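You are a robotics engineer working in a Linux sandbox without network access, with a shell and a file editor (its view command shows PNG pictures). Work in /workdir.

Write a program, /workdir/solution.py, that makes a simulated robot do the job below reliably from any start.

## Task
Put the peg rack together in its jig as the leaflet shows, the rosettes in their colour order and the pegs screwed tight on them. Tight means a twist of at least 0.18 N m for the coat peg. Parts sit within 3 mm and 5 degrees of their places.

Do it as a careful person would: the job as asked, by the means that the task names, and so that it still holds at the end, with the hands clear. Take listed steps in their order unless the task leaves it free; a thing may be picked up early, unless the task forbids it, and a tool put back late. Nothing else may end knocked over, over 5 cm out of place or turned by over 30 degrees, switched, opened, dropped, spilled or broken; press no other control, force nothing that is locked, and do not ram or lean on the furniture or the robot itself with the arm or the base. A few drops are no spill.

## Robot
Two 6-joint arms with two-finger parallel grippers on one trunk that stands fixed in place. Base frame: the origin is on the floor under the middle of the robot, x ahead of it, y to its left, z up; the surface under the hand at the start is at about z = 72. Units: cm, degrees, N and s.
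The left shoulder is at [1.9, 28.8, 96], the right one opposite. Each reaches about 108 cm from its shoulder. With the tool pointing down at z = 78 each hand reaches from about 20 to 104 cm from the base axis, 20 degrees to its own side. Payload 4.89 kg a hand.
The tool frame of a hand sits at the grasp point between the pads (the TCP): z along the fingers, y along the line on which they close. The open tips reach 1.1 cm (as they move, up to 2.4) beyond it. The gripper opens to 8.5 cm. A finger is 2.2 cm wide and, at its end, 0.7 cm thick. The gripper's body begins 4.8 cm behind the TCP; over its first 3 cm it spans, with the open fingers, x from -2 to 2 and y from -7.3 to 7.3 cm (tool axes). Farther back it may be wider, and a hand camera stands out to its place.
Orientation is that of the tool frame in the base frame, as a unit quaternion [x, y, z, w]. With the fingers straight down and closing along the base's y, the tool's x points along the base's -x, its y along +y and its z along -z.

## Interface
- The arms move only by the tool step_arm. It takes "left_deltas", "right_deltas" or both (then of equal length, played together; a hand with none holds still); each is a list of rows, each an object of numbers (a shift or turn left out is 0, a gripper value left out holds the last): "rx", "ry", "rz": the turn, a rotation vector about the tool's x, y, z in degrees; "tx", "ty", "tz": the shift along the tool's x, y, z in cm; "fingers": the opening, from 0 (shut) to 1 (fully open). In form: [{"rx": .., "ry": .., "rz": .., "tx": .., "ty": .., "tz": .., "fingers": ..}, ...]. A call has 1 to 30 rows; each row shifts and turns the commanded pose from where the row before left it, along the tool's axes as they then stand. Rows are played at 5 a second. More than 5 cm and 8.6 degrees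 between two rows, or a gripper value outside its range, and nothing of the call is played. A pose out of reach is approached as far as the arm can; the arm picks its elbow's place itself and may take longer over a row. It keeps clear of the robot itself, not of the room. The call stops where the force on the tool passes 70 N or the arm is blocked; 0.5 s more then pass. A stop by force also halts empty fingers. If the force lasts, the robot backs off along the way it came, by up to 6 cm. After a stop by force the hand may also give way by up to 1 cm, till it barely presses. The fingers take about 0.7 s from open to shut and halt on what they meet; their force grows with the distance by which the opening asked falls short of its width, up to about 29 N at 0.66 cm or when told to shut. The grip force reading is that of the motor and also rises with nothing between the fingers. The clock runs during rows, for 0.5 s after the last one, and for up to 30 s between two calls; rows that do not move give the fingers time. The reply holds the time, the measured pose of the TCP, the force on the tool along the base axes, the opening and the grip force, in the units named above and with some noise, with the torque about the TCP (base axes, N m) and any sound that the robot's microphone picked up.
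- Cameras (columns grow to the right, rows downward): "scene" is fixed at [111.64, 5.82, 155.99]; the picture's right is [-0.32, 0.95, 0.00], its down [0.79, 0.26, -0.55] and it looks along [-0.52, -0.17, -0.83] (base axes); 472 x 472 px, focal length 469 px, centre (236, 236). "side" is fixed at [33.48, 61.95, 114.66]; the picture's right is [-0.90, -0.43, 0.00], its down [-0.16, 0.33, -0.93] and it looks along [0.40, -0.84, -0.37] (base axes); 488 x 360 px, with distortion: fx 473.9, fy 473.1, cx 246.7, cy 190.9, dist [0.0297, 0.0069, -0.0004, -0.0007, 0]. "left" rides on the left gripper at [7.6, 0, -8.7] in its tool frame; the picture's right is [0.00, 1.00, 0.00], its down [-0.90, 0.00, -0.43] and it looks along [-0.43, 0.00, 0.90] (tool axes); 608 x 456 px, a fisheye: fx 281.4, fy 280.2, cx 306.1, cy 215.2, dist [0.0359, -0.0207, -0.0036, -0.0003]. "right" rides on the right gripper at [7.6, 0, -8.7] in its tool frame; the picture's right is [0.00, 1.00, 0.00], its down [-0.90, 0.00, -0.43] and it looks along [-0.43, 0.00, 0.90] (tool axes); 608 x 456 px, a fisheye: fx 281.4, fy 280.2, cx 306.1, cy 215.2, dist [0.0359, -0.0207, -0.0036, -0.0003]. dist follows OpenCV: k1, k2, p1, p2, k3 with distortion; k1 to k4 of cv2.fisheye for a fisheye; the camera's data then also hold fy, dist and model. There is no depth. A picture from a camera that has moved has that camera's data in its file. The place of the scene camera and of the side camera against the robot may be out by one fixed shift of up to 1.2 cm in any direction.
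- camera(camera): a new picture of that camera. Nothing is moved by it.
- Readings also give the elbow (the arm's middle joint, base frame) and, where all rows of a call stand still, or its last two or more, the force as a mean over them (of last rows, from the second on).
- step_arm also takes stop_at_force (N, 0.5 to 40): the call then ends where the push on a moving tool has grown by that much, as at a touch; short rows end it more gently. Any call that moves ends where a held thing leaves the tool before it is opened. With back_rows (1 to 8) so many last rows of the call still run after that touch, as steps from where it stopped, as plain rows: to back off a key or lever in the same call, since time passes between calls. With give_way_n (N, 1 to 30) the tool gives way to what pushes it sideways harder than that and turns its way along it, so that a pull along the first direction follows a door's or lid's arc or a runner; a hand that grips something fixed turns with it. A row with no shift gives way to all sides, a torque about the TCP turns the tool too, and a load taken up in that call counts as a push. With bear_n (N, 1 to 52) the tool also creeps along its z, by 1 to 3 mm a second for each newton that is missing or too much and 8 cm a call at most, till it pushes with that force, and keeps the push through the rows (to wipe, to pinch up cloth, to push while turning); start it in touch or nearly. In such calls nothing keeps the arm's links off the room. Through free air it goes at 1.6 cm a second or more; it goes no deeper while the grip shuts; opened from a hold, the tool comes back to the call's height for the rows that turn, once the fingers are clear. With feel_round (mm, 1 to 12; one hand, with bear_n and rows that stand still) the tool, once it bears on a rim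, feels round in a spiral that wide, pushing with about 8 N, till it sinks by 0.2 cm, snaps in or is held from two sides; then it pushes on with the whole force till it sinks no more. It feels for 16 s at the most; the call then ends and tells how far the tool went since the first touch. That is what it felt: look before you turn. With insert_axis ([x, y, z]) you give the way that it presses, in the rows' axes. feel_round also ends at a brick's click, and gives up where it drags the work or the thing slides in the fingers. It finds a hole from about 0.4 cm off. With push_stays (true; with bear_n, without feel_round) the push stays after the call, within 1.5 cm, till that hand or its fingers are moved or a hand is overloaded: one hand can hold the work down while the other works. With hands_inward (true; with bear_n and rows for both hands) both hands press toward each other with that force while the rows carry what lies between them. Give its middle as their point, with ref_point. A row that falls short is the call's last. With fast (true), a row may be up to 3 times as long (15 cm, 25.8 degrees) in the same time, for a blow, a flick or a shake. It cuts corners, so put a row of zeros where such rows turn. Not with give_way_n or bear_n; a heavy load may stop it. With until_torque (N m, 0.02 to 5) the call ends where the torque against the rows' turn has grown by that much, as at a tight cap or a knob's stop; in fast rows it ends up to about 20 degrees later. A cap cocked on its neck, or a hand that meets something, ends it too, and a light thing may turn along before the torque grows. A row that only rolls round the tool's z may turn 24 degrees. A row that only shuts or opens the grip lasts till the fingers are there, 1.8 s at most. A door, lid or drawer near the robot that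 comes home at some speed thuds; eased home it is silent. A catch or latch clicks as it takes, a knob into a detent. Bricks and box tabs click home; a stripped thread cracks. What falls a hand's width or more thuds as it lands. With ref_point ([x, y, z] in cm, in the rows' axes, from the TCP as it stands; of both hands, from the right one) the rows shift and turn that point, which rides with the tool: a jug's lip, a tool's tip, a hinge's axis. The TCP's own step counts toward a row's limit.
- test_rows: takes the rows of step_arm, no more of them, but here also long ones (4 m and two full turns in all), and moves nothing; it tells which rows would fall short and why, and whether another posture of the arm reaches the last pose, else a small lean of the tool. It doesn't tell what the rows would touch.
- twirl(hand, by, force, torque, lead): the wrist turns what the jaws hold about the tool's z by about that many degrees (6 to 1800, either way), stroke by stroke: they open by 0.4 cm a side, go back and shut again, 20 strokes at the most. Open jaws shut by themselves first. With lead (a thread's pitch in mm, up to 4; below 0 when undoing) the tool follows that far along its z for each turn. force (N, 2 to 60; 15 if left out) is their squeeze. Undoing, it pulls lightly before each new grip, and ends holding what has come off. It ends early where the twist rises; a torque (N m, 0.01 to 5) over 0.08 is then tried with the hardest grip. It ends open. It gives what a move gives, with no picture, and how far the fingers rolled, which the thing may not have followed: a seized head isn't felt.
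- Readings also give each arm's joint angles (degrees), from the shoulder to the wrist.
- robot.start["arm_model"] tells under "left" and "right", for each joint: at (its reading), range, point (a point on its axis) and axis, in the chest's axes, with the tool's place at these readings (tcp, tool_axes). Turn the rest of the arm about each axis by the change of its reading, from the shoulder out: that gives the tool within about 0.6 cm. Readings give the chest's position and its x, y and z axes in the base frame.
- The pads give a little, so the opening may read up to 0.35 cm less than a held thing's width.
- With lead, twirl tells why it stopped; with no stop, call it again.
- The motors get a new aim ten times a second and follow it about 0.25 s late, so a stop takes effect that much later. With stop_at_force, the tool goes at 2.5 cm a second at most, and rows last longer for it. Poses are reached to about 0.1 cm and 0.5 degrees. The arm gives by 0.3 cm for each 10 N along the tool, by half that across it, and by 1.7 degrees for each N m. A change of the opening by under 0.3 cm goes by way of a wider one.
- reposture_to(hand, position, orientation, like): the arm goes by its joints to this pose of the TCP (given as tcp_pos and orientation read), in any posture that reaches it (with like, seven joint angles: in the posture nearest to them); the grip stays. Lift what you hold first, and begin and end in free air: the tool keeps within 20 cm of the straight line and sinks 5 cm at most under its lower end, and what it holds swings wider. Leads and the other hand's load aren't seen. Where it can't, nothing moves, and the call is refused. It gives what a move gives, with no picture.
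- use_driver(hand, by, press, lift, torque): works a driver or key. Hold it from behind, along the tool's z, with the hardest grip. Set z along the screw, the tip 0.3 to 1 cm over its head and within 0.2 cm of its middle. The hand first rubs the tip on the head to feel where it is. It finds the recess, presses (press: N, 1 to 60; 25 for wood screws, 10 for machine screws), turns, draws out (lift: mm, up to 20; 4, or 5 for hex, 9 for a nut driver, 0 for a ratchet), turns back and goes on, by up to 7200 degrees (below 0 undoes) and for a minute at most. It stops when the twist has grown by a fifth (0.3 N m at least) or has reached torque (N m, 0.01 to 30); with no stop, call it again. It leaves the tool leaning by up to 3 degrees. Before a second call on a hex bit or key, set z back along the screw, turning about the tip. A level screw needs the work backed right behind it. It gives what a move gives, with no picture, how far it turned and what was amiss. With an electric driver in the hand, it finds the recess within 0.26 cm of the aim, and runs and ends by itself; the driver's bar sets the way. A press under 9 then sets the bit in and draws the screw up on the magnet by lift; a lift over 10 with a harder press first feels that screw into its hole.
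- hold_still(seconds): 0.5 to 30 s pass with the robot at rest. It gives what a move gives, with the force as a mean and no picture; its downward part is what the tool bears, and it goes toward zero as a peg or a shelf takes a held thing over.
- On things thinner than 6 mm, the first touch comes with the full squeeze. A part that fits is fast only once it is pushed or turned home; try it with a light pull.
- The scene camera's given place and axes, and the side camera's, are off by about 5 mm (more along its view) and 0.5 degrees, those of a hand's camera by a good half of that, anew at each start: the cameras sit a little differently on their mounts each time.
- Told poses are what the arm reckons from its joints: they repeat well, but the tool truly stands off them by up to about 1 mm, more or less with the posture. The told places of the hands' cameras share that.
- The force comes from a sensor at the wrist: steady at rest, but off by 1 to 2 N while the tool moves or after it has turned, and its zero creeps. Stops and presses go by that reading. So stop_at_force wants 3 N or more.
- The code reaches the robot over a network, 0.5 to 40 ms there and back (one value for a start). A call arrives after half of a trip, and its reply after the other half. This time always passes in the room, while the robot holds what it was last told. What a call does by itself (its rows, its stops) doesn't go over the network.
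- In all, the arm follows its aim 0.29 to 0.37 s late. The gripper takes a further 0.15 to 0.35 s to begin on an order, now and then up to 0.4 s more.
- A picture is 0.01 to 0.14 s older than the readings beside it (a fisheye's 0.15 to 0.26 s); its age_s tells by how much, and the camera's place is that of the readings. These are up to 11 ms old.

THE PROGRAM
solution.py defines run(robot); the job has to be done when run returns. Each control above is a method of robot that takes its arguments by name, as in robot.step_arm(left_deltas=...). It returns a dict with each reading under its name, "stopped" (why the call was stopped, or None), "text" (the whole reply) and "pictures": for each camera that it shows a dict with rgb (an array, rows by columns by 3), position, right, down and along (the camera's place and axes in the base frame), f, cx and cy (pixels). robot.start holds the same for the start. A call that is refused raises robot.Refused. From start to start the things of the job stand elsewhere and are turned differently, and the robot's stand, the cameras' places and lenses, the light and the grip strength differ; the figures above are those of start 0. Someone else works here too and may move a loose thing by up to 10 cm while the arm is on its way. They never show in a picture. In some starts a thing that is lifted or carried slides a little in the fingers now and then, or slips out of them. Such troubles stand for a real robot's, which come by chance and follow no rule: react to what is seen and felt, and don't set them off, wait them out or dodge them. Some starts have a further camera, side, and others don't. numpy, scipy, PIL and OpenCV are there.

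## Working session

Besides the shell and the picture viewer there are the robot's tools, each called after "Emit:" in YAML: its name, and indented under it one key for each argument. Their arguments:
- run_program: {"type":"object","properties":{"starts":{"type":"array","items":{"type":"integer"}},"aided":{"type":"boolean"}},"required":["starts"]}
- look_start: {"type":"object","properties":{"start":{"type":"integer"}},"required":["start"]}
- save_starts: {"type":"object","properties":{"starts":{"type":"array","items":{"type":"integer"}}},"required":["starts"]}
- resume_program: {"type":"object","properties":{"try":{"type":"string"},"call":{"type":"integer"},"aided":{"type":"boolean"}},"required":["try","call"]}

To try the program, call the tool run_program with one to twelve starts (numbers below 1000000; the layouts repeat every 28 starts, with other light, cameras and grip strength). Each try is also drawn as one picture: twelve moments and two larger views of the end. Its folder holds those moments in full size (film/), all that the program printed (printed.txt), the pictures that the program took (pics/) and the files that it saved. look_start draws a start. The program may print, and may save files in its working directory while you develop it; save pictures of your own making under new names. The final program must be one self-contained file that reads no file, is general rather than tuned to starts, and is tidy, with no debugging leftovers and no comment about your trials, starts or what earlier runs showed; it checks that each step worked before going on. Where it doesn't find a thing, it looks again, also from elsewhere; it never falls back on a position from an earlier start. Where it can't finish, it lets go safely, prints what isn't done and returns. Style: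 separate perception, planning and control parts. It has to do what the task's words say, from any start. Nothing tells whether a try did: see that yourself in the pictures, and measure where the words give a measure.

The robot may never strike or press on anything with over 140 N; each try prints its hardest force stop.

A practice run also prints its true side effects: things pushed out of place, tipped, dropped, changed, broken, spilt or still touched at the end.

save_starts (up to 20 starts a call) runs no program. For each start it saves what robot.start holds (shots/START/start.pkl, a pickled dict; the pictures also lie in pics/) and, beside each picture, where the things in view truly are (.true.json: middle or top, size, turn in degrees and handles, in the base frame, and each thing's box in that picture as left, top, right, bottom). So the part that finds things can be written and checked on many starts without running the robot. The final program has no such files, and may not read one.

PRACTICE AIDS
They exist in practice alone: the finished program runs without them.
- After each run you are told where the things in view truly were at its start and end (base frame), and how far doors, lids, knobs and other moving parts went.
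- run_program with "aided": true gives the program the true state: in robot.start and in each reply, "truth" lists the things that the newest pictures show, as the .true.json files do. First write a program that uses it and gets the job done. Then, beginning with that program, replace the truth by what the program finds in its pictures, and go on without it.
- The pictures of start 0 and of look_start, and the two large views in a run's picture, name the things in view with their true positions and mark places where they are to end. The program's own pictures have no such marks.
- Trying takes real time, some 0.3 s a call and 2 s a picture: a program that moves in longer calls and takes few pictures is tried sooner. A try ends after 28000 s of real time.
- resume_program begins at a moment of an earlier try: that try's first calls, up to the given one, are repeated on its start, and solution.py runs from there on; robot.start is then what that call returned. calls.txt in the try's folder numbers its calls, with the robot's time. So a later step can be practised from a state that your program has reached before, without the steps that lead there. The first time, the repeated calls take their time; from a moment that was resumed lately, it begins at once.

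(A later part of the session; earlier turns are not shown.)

Emit:
run_program:
  starts: [1024,1025,1026,1027,1028,1029,1030,1031]

```text
start 1024: the program ran to its end; ended at 695 s after 339 calls; force stops 0; side effects: none; picture: runs/031_start1024/film.png
truly, at the start (base frame, cm): red rosette middle [79.5, 34.0, 74.3], turned -90.0 degrees; yellow rosette middle [67.5, 34.0, 74.3], turned -90.0 degrees; green rosette middle [85.5, 34.0, 74.3], turned -90.0 degrees; blue rosette middle [73.5, 34.0, 74.3], turned -90.0 degrees; shelf bracket middle [66.5, 16.0, 76.5], turned -90.0 degrees; shelf bracket middle [66.5, 7.0, 76.5], turned -90.0 degrees; shelf bracket middle [66.5, -2.0, 76.5], turned -90.0 degrees; rack shelf middle [88.3, 7.0, 77.1], turned -90.0 degrees; coat peg middle [79.5, -21.1, 75.7], turned 27.0 degrees; coat peg middle [86.8, -21.1, 75.7], turned -60.0 degrees; coat peg middle [66.3, -14.3, 75.7], turned -8.0 degrees; coat peg middle [88.1, -29.5, 74.8], turned 111.0 degrees; sanding block middle [90.0, 46.5, 73.5], turned -2.0 degrees; rack back middle [78.5, 7.0, 74.7], turned -90.0 degrees; rack jig middle [76.5, 7.0, 73.3], turned -90.0 degrees; small scrubbing brush middle [89.5, 54.3, 73.7], turned 2.0 degrees
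truly, at the end (base frame, cm): red rosette middle [75.6, 20.5, 75.1], turned -92.0 degrees; yellow rosette middle [75.7, 12.5, 75.1], turned -92.0 degrees; green rosette middle [75.7, 1.4, 75.1], turned -91.0 degrees; blue rosette middle [75.7, -6.5, 75.1], turned -90.0 degrees; shelf bracket middle [79.6, 25.0, 76.9], turned 0.0 degrees; shelf bracket middle [79.6, 7.0, 76.9], turned 0.0 degrees; shelf bracket middle [79.7, -11.1, 76.9], turned 0.0 degrees; rack shelf middle [82.6, 7.0, 77.5], turned -90.0 degrees; coat peg middle [75.6, 12.5, 78.3], turned 8.0 degrees; coat peg middle [75.7, 1.5, 78.3], turned -73.0 degrees; coat peg middle [75.6, 20.5, 78.3], turned -27.0 degrees; coat peg middle [75.7, -6.5, 78.3], turned 98.0 degrees; sanding block middle [90.0, 46.5, 73.5], turned -2.0 degrees; small scrubbing brush middle [89.5, 54.3, 73.7], turned 2.0 degrees; tin of wax middle [90.5, -43.0, 74.0], turned -90.0 degrees; rack back middle [78.5, 7.0, 74.7], turned -90.0 degrees
truly, parts that move: mist button slides from 0 (shut) to 5 (open) mm: -0 at the start, -0 to -0 on the way, -0 at the end
A peg is screwed on with 0.22 N m.
A peg is screwed on with 0.24 N m.
A peg is screwed on with 0.26 N m.
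A peg is screwed on with 0.26 N m.
Trouble: the bracket slipped out of the fingers.
The rack is assembled.

start 1025: the program ran to its end; ended at 658 s after 330 calls; force stops 0; side effects: none; picture: runs/031_start1025/film.png
truly, at the start (base frame, cm): red rosette middle [69.5, 34.0, 74.3], turned -90.0 degrees; yellow rosette middle [57.5, 34.0, 74.3], turned -90.0 degrees; green rosette middle [75.5, 34.0, 74.3], turned -90.0 degrees; blue rosette middle [63.5, 34.0, 74.3], turned -90.0 degrees; shelf bracket middle [56.5, 16.0, 76.5], turned -90.0 degrees; shelf bracket middle [56.5, 7.0, 76.5], turned -90.0 degrees; shelf bracket middle [56.5, -2.0, 76.5], turned -90.0 degrees; rack shelf middle [78.3, 7.0, 77.1], turned -90.0 degrees; coat peg middle [53.3, -23.2, 75.7], turned 64.0 degrees; coat peg middle [60.7, -17.0, 75.7], turned 6.0 degrees; coat peg middle [56.0, -14.2, 75.7], turned 179.0 degrees; coat peg middle [76.0, -17.9, 75.7], turned 19.0 degrees; sanding block middle [80.0, 46.5, 73.5], turned -2.0 degrees; small scrubbing brush middle [79.5, 54.3, 73.7], turned 2.0 degrees; sponge middle [79.5, 62.2, 73.6]; rack back middle [68.5, 7.0, 74.7], turned -90.0 degrees
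truly, at the end (base frame, cm): red rosette middle [65.8, 20.4, 75.1], turned -105.0 degrees; yellow rosette middle [65.8, 12.4, 75.1], turned -91.0 degrees; green rosette middle [65.8, 1.4, 75.1], turned -91.0 degrees; blue rosette middle [65.8, -6.5, 75.1], turned -91.0 degrees; shelf bracket middle [69.8, 25.0, 76.9], turned 0.0 degrees; shelf bracket middle [69.8, -11.1, 76.9], turned 0.0 degrees; shelf bracket middle [69.8, 7.0, 76.9], turned 0.0 degrees; rack shelf middle [72.7, 7.0, 77.5], turned -90.0 degrees; coat peg middle [65.8, -6.5, 78.3], turned 48.0 degrees; coat peg middle [65.8, 12.5, 78.3], turned -11.0 degrees; coat peg middle [65.8, 20.5, 78.3], turned 161.0 degrees; coat peg middle [65.8, 1.5, 78.3], turned -25.0 degrees; sanding block middle [80.0, 46.5, 73.5], turned -2.0 degrees; small scrubbing brush middle [79.5, 54.3, 73.7], turned 2.0 degrees; tin of wax middle [80.5, -43.0, 74.0], turned -90.0 degrees; rack back middle [68.6, 7.0, 74.7], turned -90.0 degrees
A peg is screwed on with 0.22 N m.
A peg is screwed on with 0.24 N m.
A peg is screwed on with 0.26 N m.
A peg is screwed on with 0.24 N m.
The rack is assembled.

start 1026: the program ran to its end; ended at 719 s after 341 calls; force stops 0; side effects: none; picture: runs/031_start1026/film.png
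truly, at the start (base frame, cm): red rosette middle [69.5, 39.0, 74.3], turned -90.0 degrees; yellow rosette middle [57.5, 39.0, 74.3], turned -90.0 degrees; green rosette middle [75.5, 39.0, 74.3], turned -90.0 degrees; blue rosette middle [63.5, 39.0, 74.3], turned -90.0 degrees; shelf bracket middle [56.5, 21.0, 76.5], turned -90.0 degrees; shelf bracket middle [56.5, 12.0, 76.5], turned -90.0 degrees; shelf bracket middle [56.5, 3.0, 76.5], turned -90.0 degrees; rack shelf middle [78.3, 12.0, 77.1], turned -90.0 degrees; coat peg middle [55.2, -19.5, 75.7], turned -175.0 degrees; coat peg middle [60.5, -18.0, 75.7], turned 77.0 degrees; coat peg middle [53.6, -4.4, 75.7], turned -156.0 degrees; coat peg middle [77.1, -19.6, 75.7], turned -31.0 degrees; rack back middle [68.5, 12.0, 74.7], turned -90.0 degrees; rack jig middle [66.5, 12.0, 73.3], turned -90.0 degrees
truly, at the end (base frame, cm): red rosette middle [65.8, 25.4, 75.1], turned -91.0 degrees; yellow rosette middle [65.8, 17.4, 75.1], turned -91.0 degrees; green rosette middle [65.8, 6.4, 75.1], turned -90.0 degrees; blue rosette middle [65.8, -1.6, 75.1], turned -91.0 degrees; shelf bracket middle [69.8, 30.0, 76.9], turned 0.0 degrees; shelf bracket middle [69.8, 11.9, 76.9], turned 0.0 degrees; shelf bracket middle [69.8, -6.1, 76.9], turned 0.0 degrees; rack shelf middle [72.8, 11.9, 77.5], turned -90.0 degrees; coat peg middle [65.8, 6.4, 78.3], turned 170.0 degrees; coat peg middle [65.8, 17.4, 78.3], turned 61.0 degrees; coat peg middle [65.8, 25.4, 78.3], turned 173.0 degrees; coat peg middle [65.8, -1.6, 78.3], turned -47.0 degrees; sanding block middle [80.0, 51.5, 73.5], turned -2.0 degrees; small scrubbing brush middle [79.5, 59.3, 73.7], turned 2.0 degrees; tin of wax middle [80.5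, -38.0, 74.0], turned -90.0 degrees; rack back middle [68.6, 11.9, 74.7], turned -90.0 degrees
A peg is screwed on with 0.22 N m.
A peg is screwed on with 0.24 N m.
A peg is screwed on with 0.22 N m.
A peg is screwed on with 0.22 N m.
The rack is assembled.

start 1027: the program ran to its end; ended at 687 s after 329 calls; force stops 0; side effects: none; picture: runs/031_start1027/film.png
truly, at the start (base frame, cm): red rosette middle [74.5, 34.0, 74.3], turned -90.0 degrees; yellow rosette middle [62.5, 34.0, 74.3], turned -90.0 degrees; green rosette middle [80.5, 34.0, 74.3], turned -90.0 degrees; blue rosette middle [68.5, 34.0, 74.3], turned -90.0 degrees; shelf bracket middle [61.5, 16.0, 76.5], turned -90.0 degrees; shelf bracket middle [61.5, 7.0, 76.5], turned -90.0 degrees; shelf bracket middle [61.5, -2.0, 76.5], turned -90.0 degrees; rack shelf middle [83.3, 7.0, 77.1], turned -90.0 degrees; coat peg middle [75.3, -24.7, 75.7], turned 35.0 degrees; coat peg middle [64.2, -23.8, 75.7], turned -91.0 degrees; coat peg middle [63.1, -17.0, 75.7], turned 23.0 degrees; coat peg middle [84.2, -20.6, 75.7], turned -172.0 degrees; rack back middle [73.5, 7.0, 74.7], turned -90.0 degrees; rack jig middle [71.5, 7.0, 73.3], turned -90.0 degrees; sanding block middle [85.0, 46.5, 73.5], turned -2.0 degrees; small scrubbing brush middle [84.5, 54.3, 73.7], turned 2.0 degrees
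truly, at the end (base frame, cm): red rosette middle [70.7, 20.4, 75.1], turned -90.0 degrees; yellow rosette middle [70.7, 12.4, 75.1], turned -91.0 degrees; green rosette middle [70.7, 1.4, 75.1], turned -91.0 degrees; blue rosette middle [70.7, -6.6, 75.1], turned -91.0 degrees; shelf bracket middle [74.6, 25.0, 76.9], turned 0.0 degrees; shelf bracket middle [74.7, 7.0, 76.9], turned 1.0 degrees; shelf bracket middle [74.7, -11.1, 76.9], turned 0.0 degrees; rack shelf middle [77.7, 7.0, 77.5], turned -90.0 degrees; coat peg middle [70.7, -6.6, 78.3], turned 22.0 degrees; coat peg middle [70.7, 1.4, 78.3], turned -108.0 degrees; coat peg middle [70.7, 20.4, 78.3], turned 9.0 degrees; coat peg middle [70.7, 12.4, 78.3], turned 172.0 degrees; sanding block middle [85.0, 46.5, 73.5], turned -2.0 degrees; small scrubbing brush middle [84.5, 54.3, 73.7], turned 2.0 degrees; tin of wax middle [85.5, -43.0, 74.0], turned -90.0 degrees; rack back middle [73.5, 7.0, 74.7], turned -90.0 degrees
A peg is screwed on with 0.22 N m.
A peg is screwed on with 0.22 N m.
A peg is screwed on with 0.24 N m.
A peg is screwed on with 0.26 N m.
The rack is assembled.

start 1028: the program ran to its end; ended at 715 s after 366 calls; force stops 0; side effects: none; picture: runs/031_start1028/film.png
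truly, at the start (base frame, cm): red rosette middle [84.5, 19.0, 74.3], turned -90.0 degrees; yellow rosette middle [72.5, 19.0, 74.3], turned -90.0 degrees; green rosette middle [90.5, 19.0, 74.3], turned -90.0 degrees; blue rosette middle [78.5, 19.0, 74.3], turned -90.0 degrees; shelf bracket middle [71.5, 1.0, 76.5], turned -90.0 degrees; shelf bracket middle [71.5, -8.0, 76.5], turned -90.0 degrees; shelf bracket middle [71.5, -17.0, 76.5], turned -90.0 degrees; rack shelf middle [93.3, -8.0, 77.1], turned -90.0 degrees; coat peg middle [72.2, -31.6, 75.7], turned -132.0 degrees; coat peg middle [88.6, -42.8, 73.2], turned -144.0 degrees; coat peg middle [70.5, -25.5, 75.7], turned 26.0 degrees; coat peg middle [90.5, -35.0, 75.7], turned -90.0 degrees; rack jig middle [81.5, -8.0, 73.3], turned -90.0 degrees; rack back middle [83.5, -8.0, 74.7], turned -90.0 degrees
truly, at the end (base frame, cm): red rosette middle [80.8, 5.5, 75.1], turned -91.0 degrees; yellow rosette middle [80.8, -2.5, 75.1], turned -90.0 degrees; green rosette middle [80.8, -13.5, 75.1], turned -90.0 degrees; blue rosette middle [80.8, -21.6, 75.1], turned -105.0 degrees; shelf bracket middle [84.7, 10.0, 76.9], turned 1.0 degrees; shelf bracket middle [84.8, -26.0, 76.9], turned -1.0 degrees; shelf bracket middle [84.7, -8.0, 76.9], turned 0.0 degrees; rack shelf middle [87.7, -8.0, 77.5], turned -90.0 degrees; coat peg middle [80.7, -2.5, 78.3], turned -146.0 degrees; coat peg middle [80.7, -21.5, 78.3], turned 96.0 degrees; coat peg middle [80.7, 5.5, 78.3], turned -20.0 degrees; coat peg middle [80.7, -13.5, 78.3], turned -105.0 degrees; sanding block middle [95.0, 31.5, 73.5], turned -2.0 degrees; small scrubbing brush middle [94.5, 39.3, 73.7], turned 2.0 degrees; tin of wax middle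 [95.5, -58.0, 74.0], turned -90.0 degrees; rack back middle [83.5, -8.0, 74.7], turned -90.0 degrees
truly, parts that move: mist button slides from 0 (shut) to 5 (open) mm: -0 at the start, -0 to -0 on the way, -0 at the end
Trouble: the blue rosette slipped out of the fingers.
A peg is screwed on with 0.28 N m.
A peg is screwed on with 0.26 N m.
A peg is screwed on with 0.28 N m.
A peg is screwed on with 0.28 N m.
The rack is assembled.

start 1029: the program ran to its end; ended at 642 s after 321 calls; force stops 0; side effects: none; picture: runs/031_start1029/film.png
truly, at the start (base frame, cm): red rosette middle [69.5, 19.0, 74.3], turned -90.0 degrees; yellow rosette middle [57.5, 19.0, 74.3], turned -90.0 degrees; green rosette middle [75.5, 19.0, 74.3], turned -90.0 degrees; blue rosette middle [63.5, 19.0, 74.3], turned -90.0 degrees; shelf bracket middle [56.5, 1.0, 76.5], turned -90.0 degrees; shelf bracket middle [56.5, -8.0, 76.5], turned -90.0 degrees; shelf bracket middle [56.5, -17.0, 76.5], turned -90.0 degrees; rack shelf middle [78.3, -8.0, 77.1], turned -90.0 degrees; coat peg middle [61.3, -34.0, 75.7], turned -170.0 degrees; coat peg middle [52.1, -12.1, 74.8], turned -149.0 degrees; coat peg middle [62.4, -42.8, 73.2], turned 178.0 degrees; coat peg middle [77.7, -31.6, 75.7], turned 6.0 degrees; rack back middle [68.5, -8.0, 74.7], turned -90.0 degrees; rack jig middle [66.5, -8.0, 73.3], turned -90.0 degrees; sanding block middle [80.0, 31.5, 73.5], turned -2.0 degrees; small scrubbing brush middle [79.5, 39.3, 73.7], turned 2.0 degrees
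truly, at the end (base frame, cm): red rosette middle [65.7, 5.5, 75.1], turned -92.0 degrees; yellow rosette middle [65.8, -2.5, 75.1], turned -91.0 degrees; green rosette middle [65.7, -13.5, 75.1], turned -91.0 degrees; blue rosette middle [65.7, -21.5, 75.1], turned -90.0 degrees; shelf bracket middle [69.8, 10.0, 76.9], turned 0.0 degrees; shelf bracket middle [69.7, -26.0, 76.9], turned 0.0 degrees; shelf bracket middle [69.7, -8.0, 76.9], turned 0.0 degrees; rack shelf middle [72.7, -8.1, 77.5], turned -90.0 degrees; coat peg middle [65.7, -2.5, 78.3], turned 174.0 degrees; coat peg middle [65.7, 5.5, 78.3], turned 23.0 degrees; coat peg middle [65.7, -21.5, 78.3], turned 47.0 degrees; coat peg middle [65.7, -13.5, 78.3], turned -69.0 degrees; sanding block middle [80.0, 31.5, 73.5], turned -2.0 degrees; small scrubbing brush middle [79.5, 39.3, 73.7], turned 2.0 degrees; rack back middle [68.5, -8.0, 74.7], turned -90.0 degrees; tin of wax middle [80.5, -58.0, 74.0], turned -90.0 degrees
A peg is screwed on with 0.24 N m.
A peg is screwed on with 0.28 N m.
A peg is screwed on with 0.28 N m.
A peg is screwed on with 0.28 N m.
The rack is assembled.

start 1030: the program ran to its end; ended at 820 s after 386 calls; force stops 0; side effects: none; picture: runs/031_start1030/film.png
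truly, at the start (base frame, cm): red rosette middle [64.5, 34.0, 74.3], turned -90.0 degrees; yellow rosette middle [52.5, 34.0, 74.3], turned -90.0 degrees; green rosette middle [70.5, 34.0, 74.3], turned -90.0 degrees; blue rosette middle [58.5, 34.0, 74.3], turned -90.0 degrees; shelf bracket middle [51.5, 16.0, 76.5], turned -90.0 degrees; shelf bracket middle [51.5, 7.0, 76.5], turned -90.0 degrees; shelf bracket middle [51.5, -2.0, 76.5], turned -90.0 degrees; rack shelf middle [73.3, 7.0, 77.1], turned -90.0 degrees; coat peg middle [50.9, -15.4, 75.7], turned 76.0 degrees; coat peg middle [53.5, -20.9, 75.7], turned 38.0 degrees; coat peg middle [65.7, -23.6, 75.7], turned -32.0 degrees; coat peg middle [79.2, -11.7, 74.8], turned -2.0 degrees; sanding block middle [75.0, 46.5, 73.5], turned -2.0 degrees; small scrubbing brush middle [74.5, 54.3, 73.7], turned 2.0 degrees; rack back middle [63.5, 7.0, 74.7], turned -90.0 degrees; rack jig middle [61.5, 7.0, 73.3], turned -90.0 degrees
truly, at the end (base frame, cm): red rosette middle [60.9, 20.4, 75.1], turned -91.0 degrees; yellow rosette middle [60.8, 12.4, 75.1], turned -91.0 degrees; green rosette middle [60.8, 1.4, 75.1], turned -90.0 degrees; blue rosette middle [60.8, -6.5, 75.1], turned -106.0 degrees; shelf bracket middle [64.8, 24.9, 76.9], turned 0.0 degrees; shelf bracket middle [64.8, 6.9, 76.9], turned 0.0 degrees; shelf bracket middle [64.8, -11.1, 76.9], turned 0.0 degrees; rack shelf middle [67.7, 7.0, 77.5], turned -90.0 degrees; coat peg middle [60.8, 20.4, 78.3], turned 64.0 degrees; coat peg middle [60.8, 1.4, 78.3], turned 24.0 degrees; coat peg middle [60.8, -6.6, 78.3], turned -46.0 degrees; coat peg middle [60.8, 12.4, 78.3], turned -21.0 degrees; sanding block middle [75.0, 46.5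, 73.5], turned -2.0 degrees; small scrubbing brush middle [74.5, 54.3, 73.7], turned 2.0 degrees; tin of wax middle [75.5, -43.0, 74.0], turned -90.0 degrees; rack jig middle [61.6, 7.0, 73.3], turned -90.0 degrees
A peg is screwed on with 0.20 N m.
A peg is screwed on with 0.18 N m.
A peg is screwed on with 0.20 N m.
A peg is screwed on with 0.18 N m.
The rack is assembled.

start 1031: the program ran to its end; ended at 586 s after 297 calls; force stops 0; side effects: none; picture: runs/031_start1031/film.png
truly, at the start (base frame, cm): red rosette middle [69.5, 29.0, 74.3], turned -90.0 degrees; yellow rosette middle [57.5, 29.0, 74.3], turned -90.0 degrees; green rosette middle [75.5, 29.0, 74.3], turned -90.0 degrees; blue rosette middle [63.5, 29.0, 74.3], turned -90.0 degrees; shelf bracket middle [56.5, 11.0, 76.5], turned -90.0 degrees; shelf bracket middle [56.5, 2.0, 76.5], turned -90.0 degrees; shelf bracket middle [56.5, -7.0, 76.5], turned -90.0 degrees; rack shelf middle [78.3, 2.0, 77.1], turned -90.0 degrees; coat peg middle [54.8, -24.2, 75.7], turned 59.0 degrees; coat peg middle [56.6, -31.0, 74.8], turned -50.0 degrees; coat peg middle [59.5, -13.3, 75.7], turned -72.0 degrees; coat peg middle [75.0, -36.4, 74.8], turned 148.0 degrees; sanding block middle [80.0, 41.5, 73.5], turned -2.0 degrees; small scrubbing brush middle [79.5, 49.3, 73.7], turned 2.0 degrees; rack leaflet middle [91.2, 14.5, 86.2], turned -89.0 degrees; rack back middle [68.5, 2.0, 74.7], turned -90.0 degrees
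truly, at the end (base frame, cm): red rosette middle [65.7, 15.6, 75.1], turned -90.0 degrees; yellow rosette middle [65.7, 7.5, 75.1], turned -93.0 degrees; green rosette middle [65.7, -3.5, 75.1], turned -92.0 degrees; blue rosette middle [65.7, -11.4, 75.1], turned -91.0 degrees; shelf bracket middle [69.7, 20.0, 76.9], turned 0.0 degrees; shelf bracket middle [69.7, -15.9, 76.9], turned 0.0 degrees; shelf bracket middle [69.7, 2.0, 76.9], turned 0.0 degrees; rack shelf middle [72.7, 2.1, 77.5], turned -90.0 degrees; coat peg middle [65.7, 7.5, 78.3], turned 43.0 degrees; coat peg middle [65.7, -3.5, 78.3], turned -70.0 degrees; coat peg middle [65.7, 15.5, 78.3], turned -63.0 degrees; coat peg middle [65.7, -11.5, 78.3], turned 130.0 degrees; sanding block middle [80.0, 41.5, 73.5], turned -2.0 degrees; small scrubbing brush middle [79.5, 49.3, 73.7], turned 2.0 degrees; rack back middle [68.5, 2.0, 74.7], turned -90.0 degrees; tin of wax middle [80.5, -48.0, 74.0], turned -90.0 degrees
A peg is screwed on with 0.28 N m.
A peg is screwed on with 0.28 N m.
A peg is screwed on with 0.28 N m.
A peg is screwed on with 0.28 N m.
The rack is assembled.
```

```bash
cd /workdir && grep -n "def \|^class " src/e*.py src/f*.py src/d*.py | head -150
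```

```text
src/e_control.py:16:def fingers_row(opening):
src/e_control.py:20:class Body:
src/e_control.py:23:    def __init__(self, robot):
src/e_control.py:29:    def play(self, rows, **options):
src/e_control.py:43:    def view(self, camera, picture=None):
src/e_control.py:54:class Arm:
src/e_control.py:57:    def __init__(self, body, hand, chain):
src/e_control.py:64:    def reading(self, name):
src/e_control.py:68:    def pose(self):
src/e_control.py:73:    def width(self):
src/e_control.py:76:    def rows(self, poses):
src/e_control.py:81:    def play(self, rows, **options):
src/e_control.py:84:    def glide(self, end, stride=2.0, **options):
src/e_control.py:87:    def feel(self, end, stride=0.25):
src/e_control.py:91:    def check_load(self):
src/e_control.py:105:    def set_fingers(self, opening, then=()):
src/e_control.py:109:    def grasp(self, part, grip, width):
src/e_control.py:124:    def lift(self):
src/e_control.py:128:    def height_over(self, goal):
src/e_control.py:131:    def seat(self, goal, entry):
src/e_control.py:145:    def rise(self):
src/e_control.py:148:    def release(self):
src/e_control.py:152:    def roll_rows(self, to, step=24, lead=0.0):
src/e_control.py:158:    def regrip(self, peg, roll, opening):
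src/e_control.py:167:    def run_down(self, seated, strokes):
src/e_control.py:173:    def twist_to(self, seated, twist):
src/e_control.py:180:    def screw(self, seated):
src/f_job.py:17:class Place:
src/f_job.py:27:    def filled(self):
src/f_job.py:31:    def done(self):
src/f_job.py:34:    def suits(self, part):
src/f_job.py:37:    def holds(self, pose):
src/f_job.py:45:    def receive(self, part):
src/f_job.py:49:def rack_places(rack, colours):
src/f_job.py:60:class Job:
src/f_job.py:63:    def __init__(self, robot):
src/f_job.py:73:    def other(self, arm):
src/f_job.py:76:    def travel(self, ends, opening=None):
src/f_job.py:95:    def make_room(self, arm, poses):
src/f_job.py:102:    def snap(self, arm):
src/f_job.py:108:    def look(self, arm):
src/f_job.py:121:    def survey(self, stations, look):
src/f_job.py:131:    def find_rack(self):
src/f_job.py:149:    def calibrate(self, views):
src/f_job.py:163:    def follow_rack(self):
src/f_job.py:179:    def feel_height(self):
src/f_job.py:196:    def missing(self):
src/f_job.py:199:    def review(self, views):
src/f_job.py:209:    def find_in_slots(self, views):
src/f_job.py:218:    def find_missing(self, views, area):
src/f_job.py:229:    def search_round(self, spot, height):
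src/f_job.py:243:    def follow_clues(self):
src/f_job.py:253:    def search(self, wanted):
src/f_job.py:264:    def read_leaflet(self, leaflet):
src/f_job.py:284:    def measure_grip(self, arm):
src/f_job.py:298:    def approach(self, arm, transfer):
src/f_job.py:319:    def bring(self, arm, goal, entry):
src/f_job.py:332:    def set_down(self, arm, spot):
src/f_job.py:347:    def insert(self, arm, place, goal):
src/f_job.py:372:    def screw_on(self, arm, peg, place):
src/f_job.py:381:    def advance(self, place, parts):
src/f_job.py:408:    def put_aside(self, arm):
src/f_job.py:422:    def let_go(self):
src/f_job.py:432:    def fill(self, place):
src/f_job.py:452:    def take_stock(self):
src/f_job.py:463:    def assemble(self):
src/f_job.py:476:    def withdraw(self):
src/f_job.py:484:    def report(self):
src/f_job.py:494:def run(robot):
src/d_plan.py:11:class Chain:
src/d_plan.py:14:    def __init__(self, model, chest):
src/d_plan.py:23:    def forward(self, angles):
src/d_plan.py:32:    def solve(self, goal):
src/d_plan.py:49:    def strain(self, angles):
src/d_plan.py:59:def between(start, end, stride, roll=0.0):
src/d_plan.py:68:def backed_off(tool, by):
src/d_plan.py:74:def hand_skin(opening):
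src/d_plan.py:81:def clearance(points, solids, enough=3.0):
src/d_plan.py:92:def cheapest(options, surcharge, limit=np.inf):
src/d_plan.py:102:def grip_at(point, spin, lean, depth):
src/d_plan.py:107:def edge_grips():
src/d_plan.py:121:def end_grips():
src/d_plan.py:129:def skew_grips(pose):
src/d_plan.py:148:def grips(shape, pose):
src/d_plan.py:180:class Transfer:
src/d_plan.py:197:class Planner:
src/d_plan.py:200:    def __init__(self, chains, bench):
src/d_plan.py:205:    def gaps(self, tool, opening, part):
src/d_plan.py:213:    def possible(self, hand, tool, opening, part):
src/d_plan.py:218:    def risk(self, hand, tool, opening, part=None):
src/d_plan.py:233:    def grip_risk(self, hand, tool, width, part):
src/d_plan.py:240:    def effort(self, hand, tools):
src/d_plan.py:246:    def options(self, shape, pose, goals, final):
src/d_plan.py:265:    def best_transfer(self, part, pose, goals, final):
src/d_plan.py:279:    def transfer(self, parts, place):
src/d_plan.py:299:    def next_transfer(self, parts, place):
src/d_plan.py:306:    def free_spots(self, part, lying=False):
src/d_plan.py:324:    def refuge(self, hand, part, grip, width):
src/d_plan.py:326:        def surcharge(tool):
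src/d_plan.py:336:    def route(self, hand, start, end, opening, load=None, stride=4.0):
src/d_plan.py:355:    def viewpoint(self, hand, x, y, z, yaw=0.0, pitch=0.0):
src/d_plan.py:364:    def standby(self, hand, tools, x=-11.0):
src/d_plan.py:372:    def lookout(self, hand, tool, width, part):
src/d_plan.py:376:        def merit(pose):
```

```bash
cd /workdir && ls src runs/031_start1030; grep -n -i "twirl\|until_torque" runs/031_start1030/calls.txt | cut -c1-220 | head -40
```

```text
runs/031_start1030:
calls.txt
film
film.png
pics
printed.txt
solution.py

src:
a_model.py
b_view.py
c_find.py
d_plan.py
e_control.py
f_job.py
z_dev.py
```

View /workdir/runs/031_start1030/film.png

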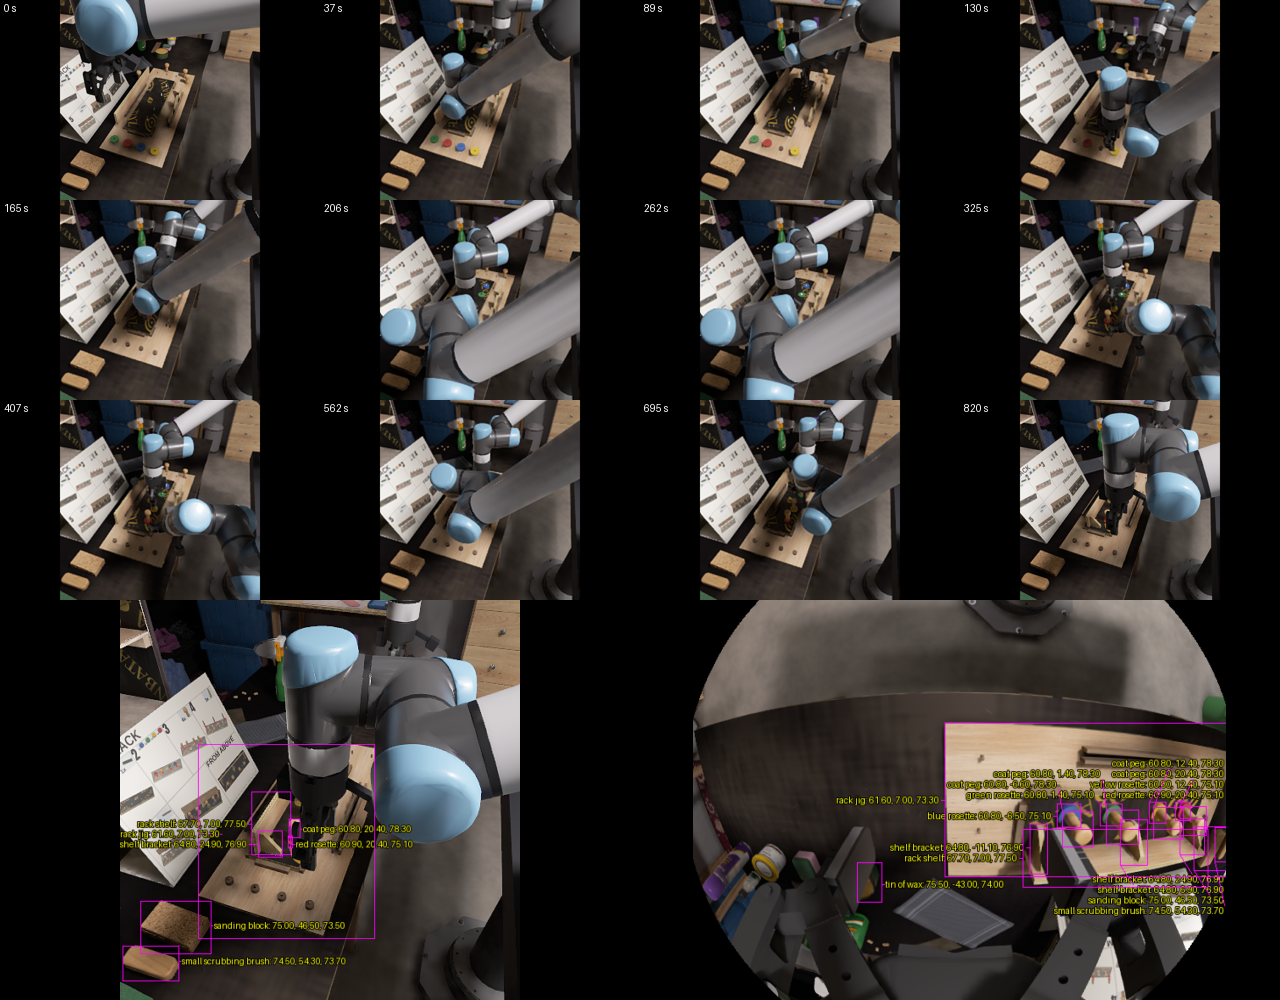

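```bash
cd /workdir && cat src/e_control.py; head -c 600 runs/031_start1030/calls.txt
```

```text
# ======================================================================================
# Control: moving the arms, gripping, seating and screwing
# ======================================================================================

ROW_KEYS = ("tx", "ty", "tz", "rx", "ry", "rz")
STILL = [{}, {}]  # rows that let the hand come to rest before a picture
TIGHT = 0.18  # N m
TWISTS = (0.28, 0.26, 0.24, 0.22, 0.2, TIGHT)  # tried in turn, as a weak grip slips at the first
SENSOR_DRIFT = 0.02  # what a short roll of the wrist may add to the twist that is read
PITCH, THREAD = 0.1, 0.4  # the thread's advance per turn, and its length
STROKE = 320  # how far the wrist rolls in one go


def fingers_row(opening):
    return {"fingers": min(opening / FULL_OPENING, 1.0)}


class Body:
    """The robot with its newest readings."""

    def __init__(self, robot):
        self.robot, self.reply = robot, robot.start
        chest = pose_of(robot.start["chest position"], robot.start["chest axes"])
        self.arms = {hand: Arm(self, hand, Chain(robot.start["arm_model"][hand], chest))
                     for hand in SIDES}

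    def play(self, rows, **options):
        """Plays each hand's rows; returns why they were stopped, or None."""
        count, stopped = max(map(len, rows.values())), None
        for first in range(0, count, 30):
            deltas = {f"{hand}_deltas": (own + [{}] * count)[first:min(first + 30, count)]
                      for hand, own in rows.items()}
            self.reply = self.robot.step_arm(**deltas, **options)
            stopped = self.reply["stopped"]
            for arm in self.arms.values():
                arm.check_load()
            if stopped:
                break
        return stopped

    def view(self, camera, picture=None):
        """A camera's view, new unless a picture is given, with the hands as its blockers."""
        view = View(picture or self.robot.camera(camera=camera)["pictures"][camera])
        for hand, arm in self.arms.items():
            solids = moved(hand_solids(arm.width), arm.pose)
            view.blockers += solids[:-2] if hand == camera else solids
        if camera in self.arms:
            view.pose = view.pose @ self.arms[camera].mount
        return view


class Arm:
    """One arm, with the part that it holds."""

    def __init__(self, body, hand, chain):
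        self.body, self.hand, self.chain = body, hand, chain
        self.mount = shift()  # how its camera sits off the told pose
        self.drift = shift()  # how the tool stands off the told pose, by the last picture
        self.wood = None  # the jig's tone in the last picture
        self.load, self.grip, self.held_width = None, None, 0.0

    def reading(self, name):
        return self.body.reply[f"{self.hand}_{name}"]

    @property
    def pose(self):
        spin = Rotation.from_quat(self.reading("orientation")).as_rotvec(degrees=True)
        return self.drift @ shift(*self.reading("tcp_pos")) @ turn(spin)

    @property
    def width(self):
        return max(0.0, self.reading("grip_width"))

    def rows(self, poses):
        steps = [inverse(a) @ b for a, b in zip([self.pose, *poses], poses)]
        return [dict(zip(ROW_KEYS, map(float, (*step[:3, 3], *turn_vector(step)))))
                for step in steps]

    def play(self, rows, **options):
        return self.body.play({self.hand: rows}, **options)

    def glide(self, end, stride=2.0, **options):
        return self.play(self.rows(between(self.pose, end, stride)), **options)

    def feel(self, end, stride=0.25):
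        """Goes toward the pose until something is touched; returns whether it was."""
        return bool(self.glide(end, stride, stop_at_force=4))

    def check_load(self):
        """Moves the held part along with the hand, and notices when it is no longer held well."""
        part = self.load
        if part is None:
            return
        part.pose = self.pose @ inverse(self.grip)
        if self.width < 0.35:
            self.load = None
            part.lose()
            raise Trouble(f"the {part} slipped out of the fingers")
        if abs(self.width - self.held_width) > 0.45:
            self.held_width = self.width
            raise Trouble(f"the {part} sits badly in the fingers")

    def set_fingers(self, opening, then=()):
        self.load = None
        return self.play([fingers_row(opening), *then])

    def grasp(self, part, grip, width):
        """From right over a part, with open fingers, takes hold of it."""
        tool = part.pose @ grip
        self.glide(backed_off(tool, 3.8 if width < 1 else 3.0))
        if self.feel(tool, 0.5) and distance(self.pose, tool) > 0.3:
            part.lose()
            raise Trouble(f"the fingers met something on their way round the {part}")
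        self.set_fingers(0)
        note("gripped", part, self.width, six(inverse(tool) @ self.pose))
        if not -0.4 < self.width - width < 0.25:
            self.set_fingers(max(width + FINGER_ROOM, self.width + 1))
            part.lose()
            raise Trouble(f"the fingers did not close on the {part}")
        self.load, self.grip, self.held_width = part, grip, self.width

    def lift(self):
        if self.glide(backed_off(self.pose, 3.5), 1.2):
            raise Trouble(f"the {self.load} did not lift")

    def height_over(self, goal):
        return self.load.pose[2, 3] - goal[2, 3]

    def seat(self, goal, entry):
        """Lowers the held part the last `entry` onto a stud or into a slot; True if it went in."""
        self.glide(shift(z=entry + 0.6) @ goal @ self.grip, 1.0)
        touched = self.feel(shift(z=-1.2) @ goal @ self.grip)
        note("seat touch", touched, self.height_over(goal))
        down = [float(v) for v in -self.pose[2, :3]]
        if touched and self.height_over(goal) > 0.2 + self.load.shape.drop:
            self.play([{}] * 5, bear_n=7, insert_axis=down)
            note("seat borne", six(inverse(goal) @ self.load.pose))
        if touched and self.height_over(goal) > 0.4 * entry:
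            self.play([{}] * 3, bear_n=10, feel_round=4, insert_axis=down)
            note("seat felt", six(inverse(goal) @ self.load.pose))
        return touched and self.height_over(goal) < 0.5 * entry

    def rise(self):
        return self.rows(between(self.pose, backed_off(self.pose, HOVER), 1.5)) + STILL

    def release(self):
        """Opens the fingers and draws them up, clear of the part."""
        self.set_fingers(self.width + FINGER_ROOM, self.rise())

    def roll_rows(self, to, step=24, lead=0.0):
        """Rows that roll the tool until its wrist joint stands at this angle, counted clockwise."""
        by = float(to - self.chain.roll_sign * self.reading("joint angles")[-1])
        count = int(abs(by) // step) + 1
        return [{"rz": by / count, "tz": lead * by / count / 360}] * count

    def regrip(self, peg, roll, opening):
        """Lets go of an upright peg, rolls back, and takes its head again squarely."""
        self.set_fingers(HEAD + 1.3, self.roll_rows(roll))
        tool = shift(*apply(peg, (0, 0, PEG.height))) @ attitude(upright(self.pose @ DOWN) @ DOWN)
        self.play(self.rows(between(self.pose, tool, 1.0)) + [{}, fingers_row(opening)])
        note("regrip", self.width, self.reading("gripper_force"), quiet=roll < -100 and self.width > 2.7)
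        if abs(self.width - HEAD) > 0.25:
            raise Trouble("the peg is no longer on its stud")

    def run_down(self, seated, strokes):
        """Turns the peg down its thread with a light grip, which slips once the peg binds."""
        for left in reversed(range(strokes)):
            self.regrip(shift(z=left * PITCH) @ seated, -STROKE / 2, HEAD - 0.4)
            self.play(self.roll_rows(STROKE / 2, lead=PITCH))

    def twist_to(self, seated, twist):
        """Turns the peg on a little with the hardest grip; returns whether that took this twist."""
        self.regrip(seated, 140, 0.0)
        reached = self.play(self.roll_rows(152, step=1.2), until_torque=twist + SENSOR_DRIFT)
        note("tighten", twist * bool(reached))
        return bool(reached)

    def screw(self, seated):
        """Screws the peg that stands on its stud tight, lets go, and returns the twist reached."""
        for strokes in (int(THREAD / PITCH * 360 // STROKE) + 1, 2, 3):
            self.run_down(seated, strokes)
            reached = next((twist for twist in TWISTS if self.twist_to(seated, twist)), 0.0)
            if reached:
                break
        if reached < TWISTS[1]:  # a weak grip gives its most in one quick, long stroke
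            self.regrip(seated, 0, 0.0)
            self.play(self.roll_rows(STROKE / 2))
        self.set_fingers(HEAD + FINGER_ROOM, self.rise())
        return reached
1 17.5 s step_arm
2 17.5 s camera
3 17.5 s camera
4 20.6 s step_arm
5 20.6 s camera
6 20.7 s camera
7 23.8 s step_arm
8 23.8 s camera
9 23.8 s camera
10 26.9 s step_arm
11 26.9 s camera
12 27.0 s camera
13 30.1 s step_arm
14 30.1 s camera
15 30.1 s camera
16 32.6 s step_arm
17 34.2 s step_arm
18 36.9 s step_arm
19 38.2 s step_arm
20 70.6 s step_arm
21 72.7 s step_arm
22 72.7 s camera
23 75.3 s step_arm
24 78.0 s step_arm
25 78.0 s camera
26 79.3 s step_arm
27 81.3 s step_arm
28 83.5 s step_arm
29 84.7 s step_arm
30 89.0 s step_arm
31 90.9 s step_arm
32 90.9 s camera
33 91.0 s camera
34 92.2 s 
```

```bash
cd /workdir && sed -n 1,60p src/f_job.py; sed -n 280,520p src/f_job.py
```

```text
# ======================================================================================
# The job
# ======================================================================================

# Where the left hand looks from (x, y, z and yaw in the rack's frame); the right one mirrors it.
SURVEYS = (
    [(-9, 30, 17, 0), (0, 22, 15, 80), (8, 29, 17, 0), (0, 19, 15, -80), (-8, 14, 19, 0)],
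    [(-14, 13, 15, 0), (-13, 24, 14, -40), (-2, 40, 20, 0), (9, 22, 20, -40), (3, 13, 16, 0)])
ROUND_A_SPOT = ((-6, 0), (3, 7), (3, -7))
RACK_IN_DOUBT = 3  # after so many views in a row that it does not fit, the rack is sought anew
NEAR_THE_JIG = box(-24, 26, -50, 44, -5, 10)


@dataclass(eq=False)
class Place:
    """Where a part belongs."""
    shape: Shape
    colour: str
    pose: np.ndarray
    entry: float  # how far it sinks between meeting its stud or slot and coming to rest
    part: Part = None
    twist: float = 0.0

    @property
    def filled(self):
        return self.part is not None and self.part.fitted and self.holds(self.part.pose)

    @property
    def done(self):
        return self.filled and (self.shape is not PEG or self.twist >= TIGHT)

    def suits(self, part):
        return (part.shape, part.colour) == (self.shape, self.colour)

    def holds(self, pose):
        """Whether a part at this pose sits here, as far as pictures tell; a peg may be loose."""
        off = inverse(self.pose) @ pose
        turned_by = tilt_of(off) if self.shape.round else angle_of(off)
        apart = np.linalg.norm(self.shape.middle(pose) - self.shape.middle(self.pose))
        most_apart, most_turned = (1.0, 15) if self.shape is PEG else (0.4, 6)
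        return apart < most_apart and turned_by < most_turned

    def receive(self, part):
        self.part, part.pose, part.fitted = part, self.pose, True


def rack_places(rack, colours):
    """The places of the parts, in the order of the leaflet's steps."""
    rosettes = [Place(ROSETTE, colour, rack @ shift(STUD_X, y), STUD_TOP)
                for colour, y in zip(colours, STUD_YS)]
    bare_stud = STUD_TOP - ROSETTE.height - THREAD
    pegs = [Place(PEG, "peg", rack @ shift(STUD_X, y, ROSETTE.height), bare_stud) for y in STUD_YS]
    brackets = [Place(BRACKET, "ply", rack @ shift(BRACKET_X, y, -TAB), TAB) for y in BRACKET_YS]
    shelf = Place(SHELF, "wood", rack @ shift(SHELF_X, 0, -TAB), TAB)
    return rosettes[::-1] + pegs + brackets + [shelf]


class Job:
            found = find_leaflet([view], self.bench)
            leaflet.pose = leaflet.pose if found is None else found
        raise Trouble("the colour order cannot be read from the leaflet")

    def measure_grip(self, arm):
        """Sees from both hands how the held part sits in the fingers; returns how far it slid."""
        part, other = arm.load, self.other(arm)
        self.travel({other: self.planner.lookout(other.hand, arm.pose, arm.width, part)})
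        views = [self.look(arm), self.look(other)]
        pose, support = fit_held(part, arm.pose, views, self.bench)
        if not part.confirm(support):
            raise Trouble(f"the {part} does not show in the fingers as it should")
        slides = apply(pose, part.shape.skin) - apply(part.pose, part.shape.skin)
        part.pose, arm.grip = pose, inverse(pose) @ arm.pose
        return np.linalg.norm(slides, axis=1).max()

    # ---------------------------------------------------------------- assembling

    def approach(self, arm, transfer):
        """Goes over a part, and takes a close look at whether it is still where it was seen."""
        part = transfer.part
        tool = part.pose @ transfer.grip
        self.make_room(arm, [tool, transfer.goal @ transfer.grip])
        self.travel({arm: backed_off(tool, HOVER)}, transfer.width + FINGER_ROOM)
        view = self.look(arm)
        pose, support = refit(part, part.pose, [view], self.bench, 0.2)
        if (support or 0) < FAINTLY_SEEN:
            views = [view, self.look(self.other(arm))]
            pose, support = refit(part, part.pose, views, self.bench, 0.2)
        note("relook", part, support, six(inverse(part.pose) @ pose))
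        if not part.confirm(support) or distance(pose, part.pose) > 0.6:
            part.lose()
        else:
            part.pose = pose
        self.review([view])
        for lost in self.missing():
            if lost.last_seen is not None:
                raise Trouble(f"the {lost} is not where it was")

    def bring(self, arm, goal, entry):
        """Carries the held part to just over its goal, allowing for any slide in the fingers."""
        part = arm.load
        beside_brackets = shift(x=1.6 if part.shape is SHELF else 0)
        entering = shift(z=max(entry / 2, part.shape.drop + 0.5)) @ goal
        for _ in range(3):
            self.travel({arm: shift(z=entry + 1.6) @ goal @ beside_brackets @ arm.grip})
            slid = self.measure_grip(arm)
            if not self.planner.possible(arm.hand, entering @ arm.grip, arm.width, part):
                raise Trouble(f"the {part} has slid too far in the fingers")
            if slid < 0.4:
                break

    def set_down(self, arm, spot):
        """Puts the held part on a free spot, or in its groove, and sees where it comes to rest."""
        part, entry = arm.load, 0.0 if arm.load.shape.round else 1.7
        self.bring(arm, spot, entry)
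        if entry:
            arm.seat(spot, entry)
        else:
            arm.glide(shift(z=1.0) @ spot @ arm.grip, 1.0)
            arm.feel(shift(z=-0.8) @ spot @ arm.grip, 0.2)
        arm.release()
        part.pose, support = refit(part, spot, [self.look(arm)], self.bench, 0.3)
        note("set down", support, six(inverse(spot) @ part.pose))
        if (support or 0) < 0.25:
            part.lose()

    def insert(self, arm, place, goal):
        """Puts the held part in its place, and checks the result."""
        part = arm.load
        rest = shift(z=THREAD if part.shape is PEG else 0) @ goal
        for _ in range(3):
            self.bring(arm, rest, place.entry)
            if arm.seat(rest, place.entry):
                break
            arm.glide(shift(z=place.entry + 1.6 - arm.height_over(rest)) @ arm.pose)
        else:
            self.misfits = RACK_IN_DOUBT
            raise Trouble(f"the {part} does not go into its place")
        if part.shape is PEG:
            self.screw_on(arm, part, place)
            return
        arm.release()
        views = [self.look(arm), self.look(self.other(arm))]
        part.pose, support = fit_placed(part, place.pose, views, self.bench)
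        note("placed", part, support, six(inverse(place.pose) @ part.pose))
        if part.confirm(support) and place.holds(part.pose):
            place.receive(part)
        else:
            part.lose()
        self.review(views[:1])

    def screw_on(self, arm, peg, place):
        """With the fingers round a peg that stands on its stud, screws it tight."""
        peg.lose()  # until it binds, it may still come off
        place.twist = arm.screw(place.pose)
        place.receive(peg)
        print(f"A peg is screwed on with {place.twist:.2f} N m." if place.done
              else "A peg is on its stud, but does not get tight.")
        self.review([self.look(arm)])

    def advance(self, place, parts):
        """Takes the next step toward filling a place with one of these parts."""
        part = next((part for part in parts if place.holds(part.pose)), None)
        if part and part.shape is not PEG:
            place.receive(part)
            return
        transfer = self.planner.next_transfer([part] if part else parts, place.pose)
        if transfer is None:
            for part in parts:
                part.lose()
            raise Trouble(f"there is no way to take hold of a {part}")
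        note("==== transfer", transfer.part, self.planner.cost, transfer.hand, transfer.final, six(inverse(self.bench.rack) @ transfer.part.pose @ transfer.grip @ DOWN), six(inverse(self.bench.rack) @ transfer.goal @ transfer.grip @ DOWN))
        arm = self.arms[transfer.hand]
        self.approach(arm, transfer)
        if part:
            arm.feel(part.pose @ transfer.grip, 0.5)
            self.screw_on(arm, part, place)
            return
        self.planner.failed.append(transfer.part.pose @ transfer.grip)
        arm.grasp(transfer.part, transfer.grip, transfer.width)
        self.planner.failed.pop()
        arm.lift()
        if transfer.final:
            self.insert(arm, place, transfer.goal)
        else:
            self.set_down(arm, transfer.goal)

    def put_aside(self, arm):
        """Sets down what the arm holds: on a free spot if it gets to one, else where it is."""
        part = arm.load
        tool = self.planner.refuge(arm.hand, part, arm.grip, arm.width)
        if tool is not None:
            with suppress(Trouble):
                self.make_room(arm, [arm.pose, tool])
                self.travel({arm: shift(z=3) @ tool})
        if arm.load:
            to_table = self.bench.rack[2, 3] + TABLE_Z - 0.5 - part.middle[2]
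            arm.feel(shift(z=to_table) @ arm.pose, 0.3)
            arm.release()
            part.lose()

    def let_go(self):
        """Empties the hands, and lifts them if they are down among the parts."""
        for arm in self.arms.values():
            if arm.load:
                self.put_aside(arm)
            low = self.bench.rack[2, 3] + 10 - arm.pose[2, 3]
            if low > 1:
                arm.set_fingers(arm.width + 0.8)
                arm.glide(backed_off(arm.pose, low))

    def fill(self, place):
        """Works at a place until its part sits in it, starting over after any trouble."""
        vain_searches = 0
        for _ in range(12):
            try:
                self.let_go()
                self.follow_rack()
                parts = self.search([part for part in self.bench.loose() if place.suits(part)])
                if parts and not place.filled:
                    self.advance(place, parts)
                vain_searches += not parts
            except Trouble as trouble:
                print(f"Trouble: {trouble}.")
                note("trouble", str(trouble), job=self)
            if place.filled:
                return
            if vain_searches == 2:
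                raise Trouble(f"the {place.shape.name} could not be found")
        raise Trouble(f"the {place.shape.name} could not be fitted")

    def take_stock(self):
        """Finds the rack and the parts round it; returns the leaflet."""
        views = self.find_rack()
        leaflet = Part(LEAFLET, "paper")
        self.bench.parts += [Part(SHELF, "wood"), leaflet]
        self.bench.parts += [Part(BRACKET, "ply") for _ in BRACKET_YS]
        self.bench.parts += [Part(PEG, "peg") for _ in STUD_YS]
        self.bench.parts += [Part(ROSETTE, hue) for hue in HUES]
        self.find_missing(views, NEAR_THE_JIG.moved(self.bench.rack))
        return leaflet

    def assemble(self):
        leaflet = self.take_stock()
        if not self.search([leaflet]):
            raise Trouble("the leaflet is not to be seen")
        for part in self.missing():
            self.search([part])
        self.places = rack_places(self.bench.rack, self.read_leaflet(leaflet))
        for _ in range(2 * len(self.places)):
            place = next((place for place in self.places if not place.filled), None)
            if place is None:
                return
            self.fill(place)

    def withdraw(self):
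        """Ends with empty hands, well clear of the rack."""
        if self.bench.rack is not None:
            self.let_go()
            self.travel({self.arms[hand]: self.planner.viewpoint(hand, -14, 30 * side, 22)
                         for hand, side in SIDES.items()}, FULL_OPENING)
            note("end", job=self)

    def report(self):
        undone = [str(Part(place.shape, place.colour)) for place in self.places if not place.done]
        if not self.places:
            print("Not done: no part is fitted.")
        elif undone:
            print("Not done: " + ", ".join(undone) + ".")
        else:
            print("The rack is assembled.")


def run(robot):
    job = Job(robot)
    for stage in (job.assemble, job.withdraw):
        try:
            stage()
        except (Trouble, robot.Refused) as trouble:
            print(f"Giving up: {trouble}.")
    job.report()
```

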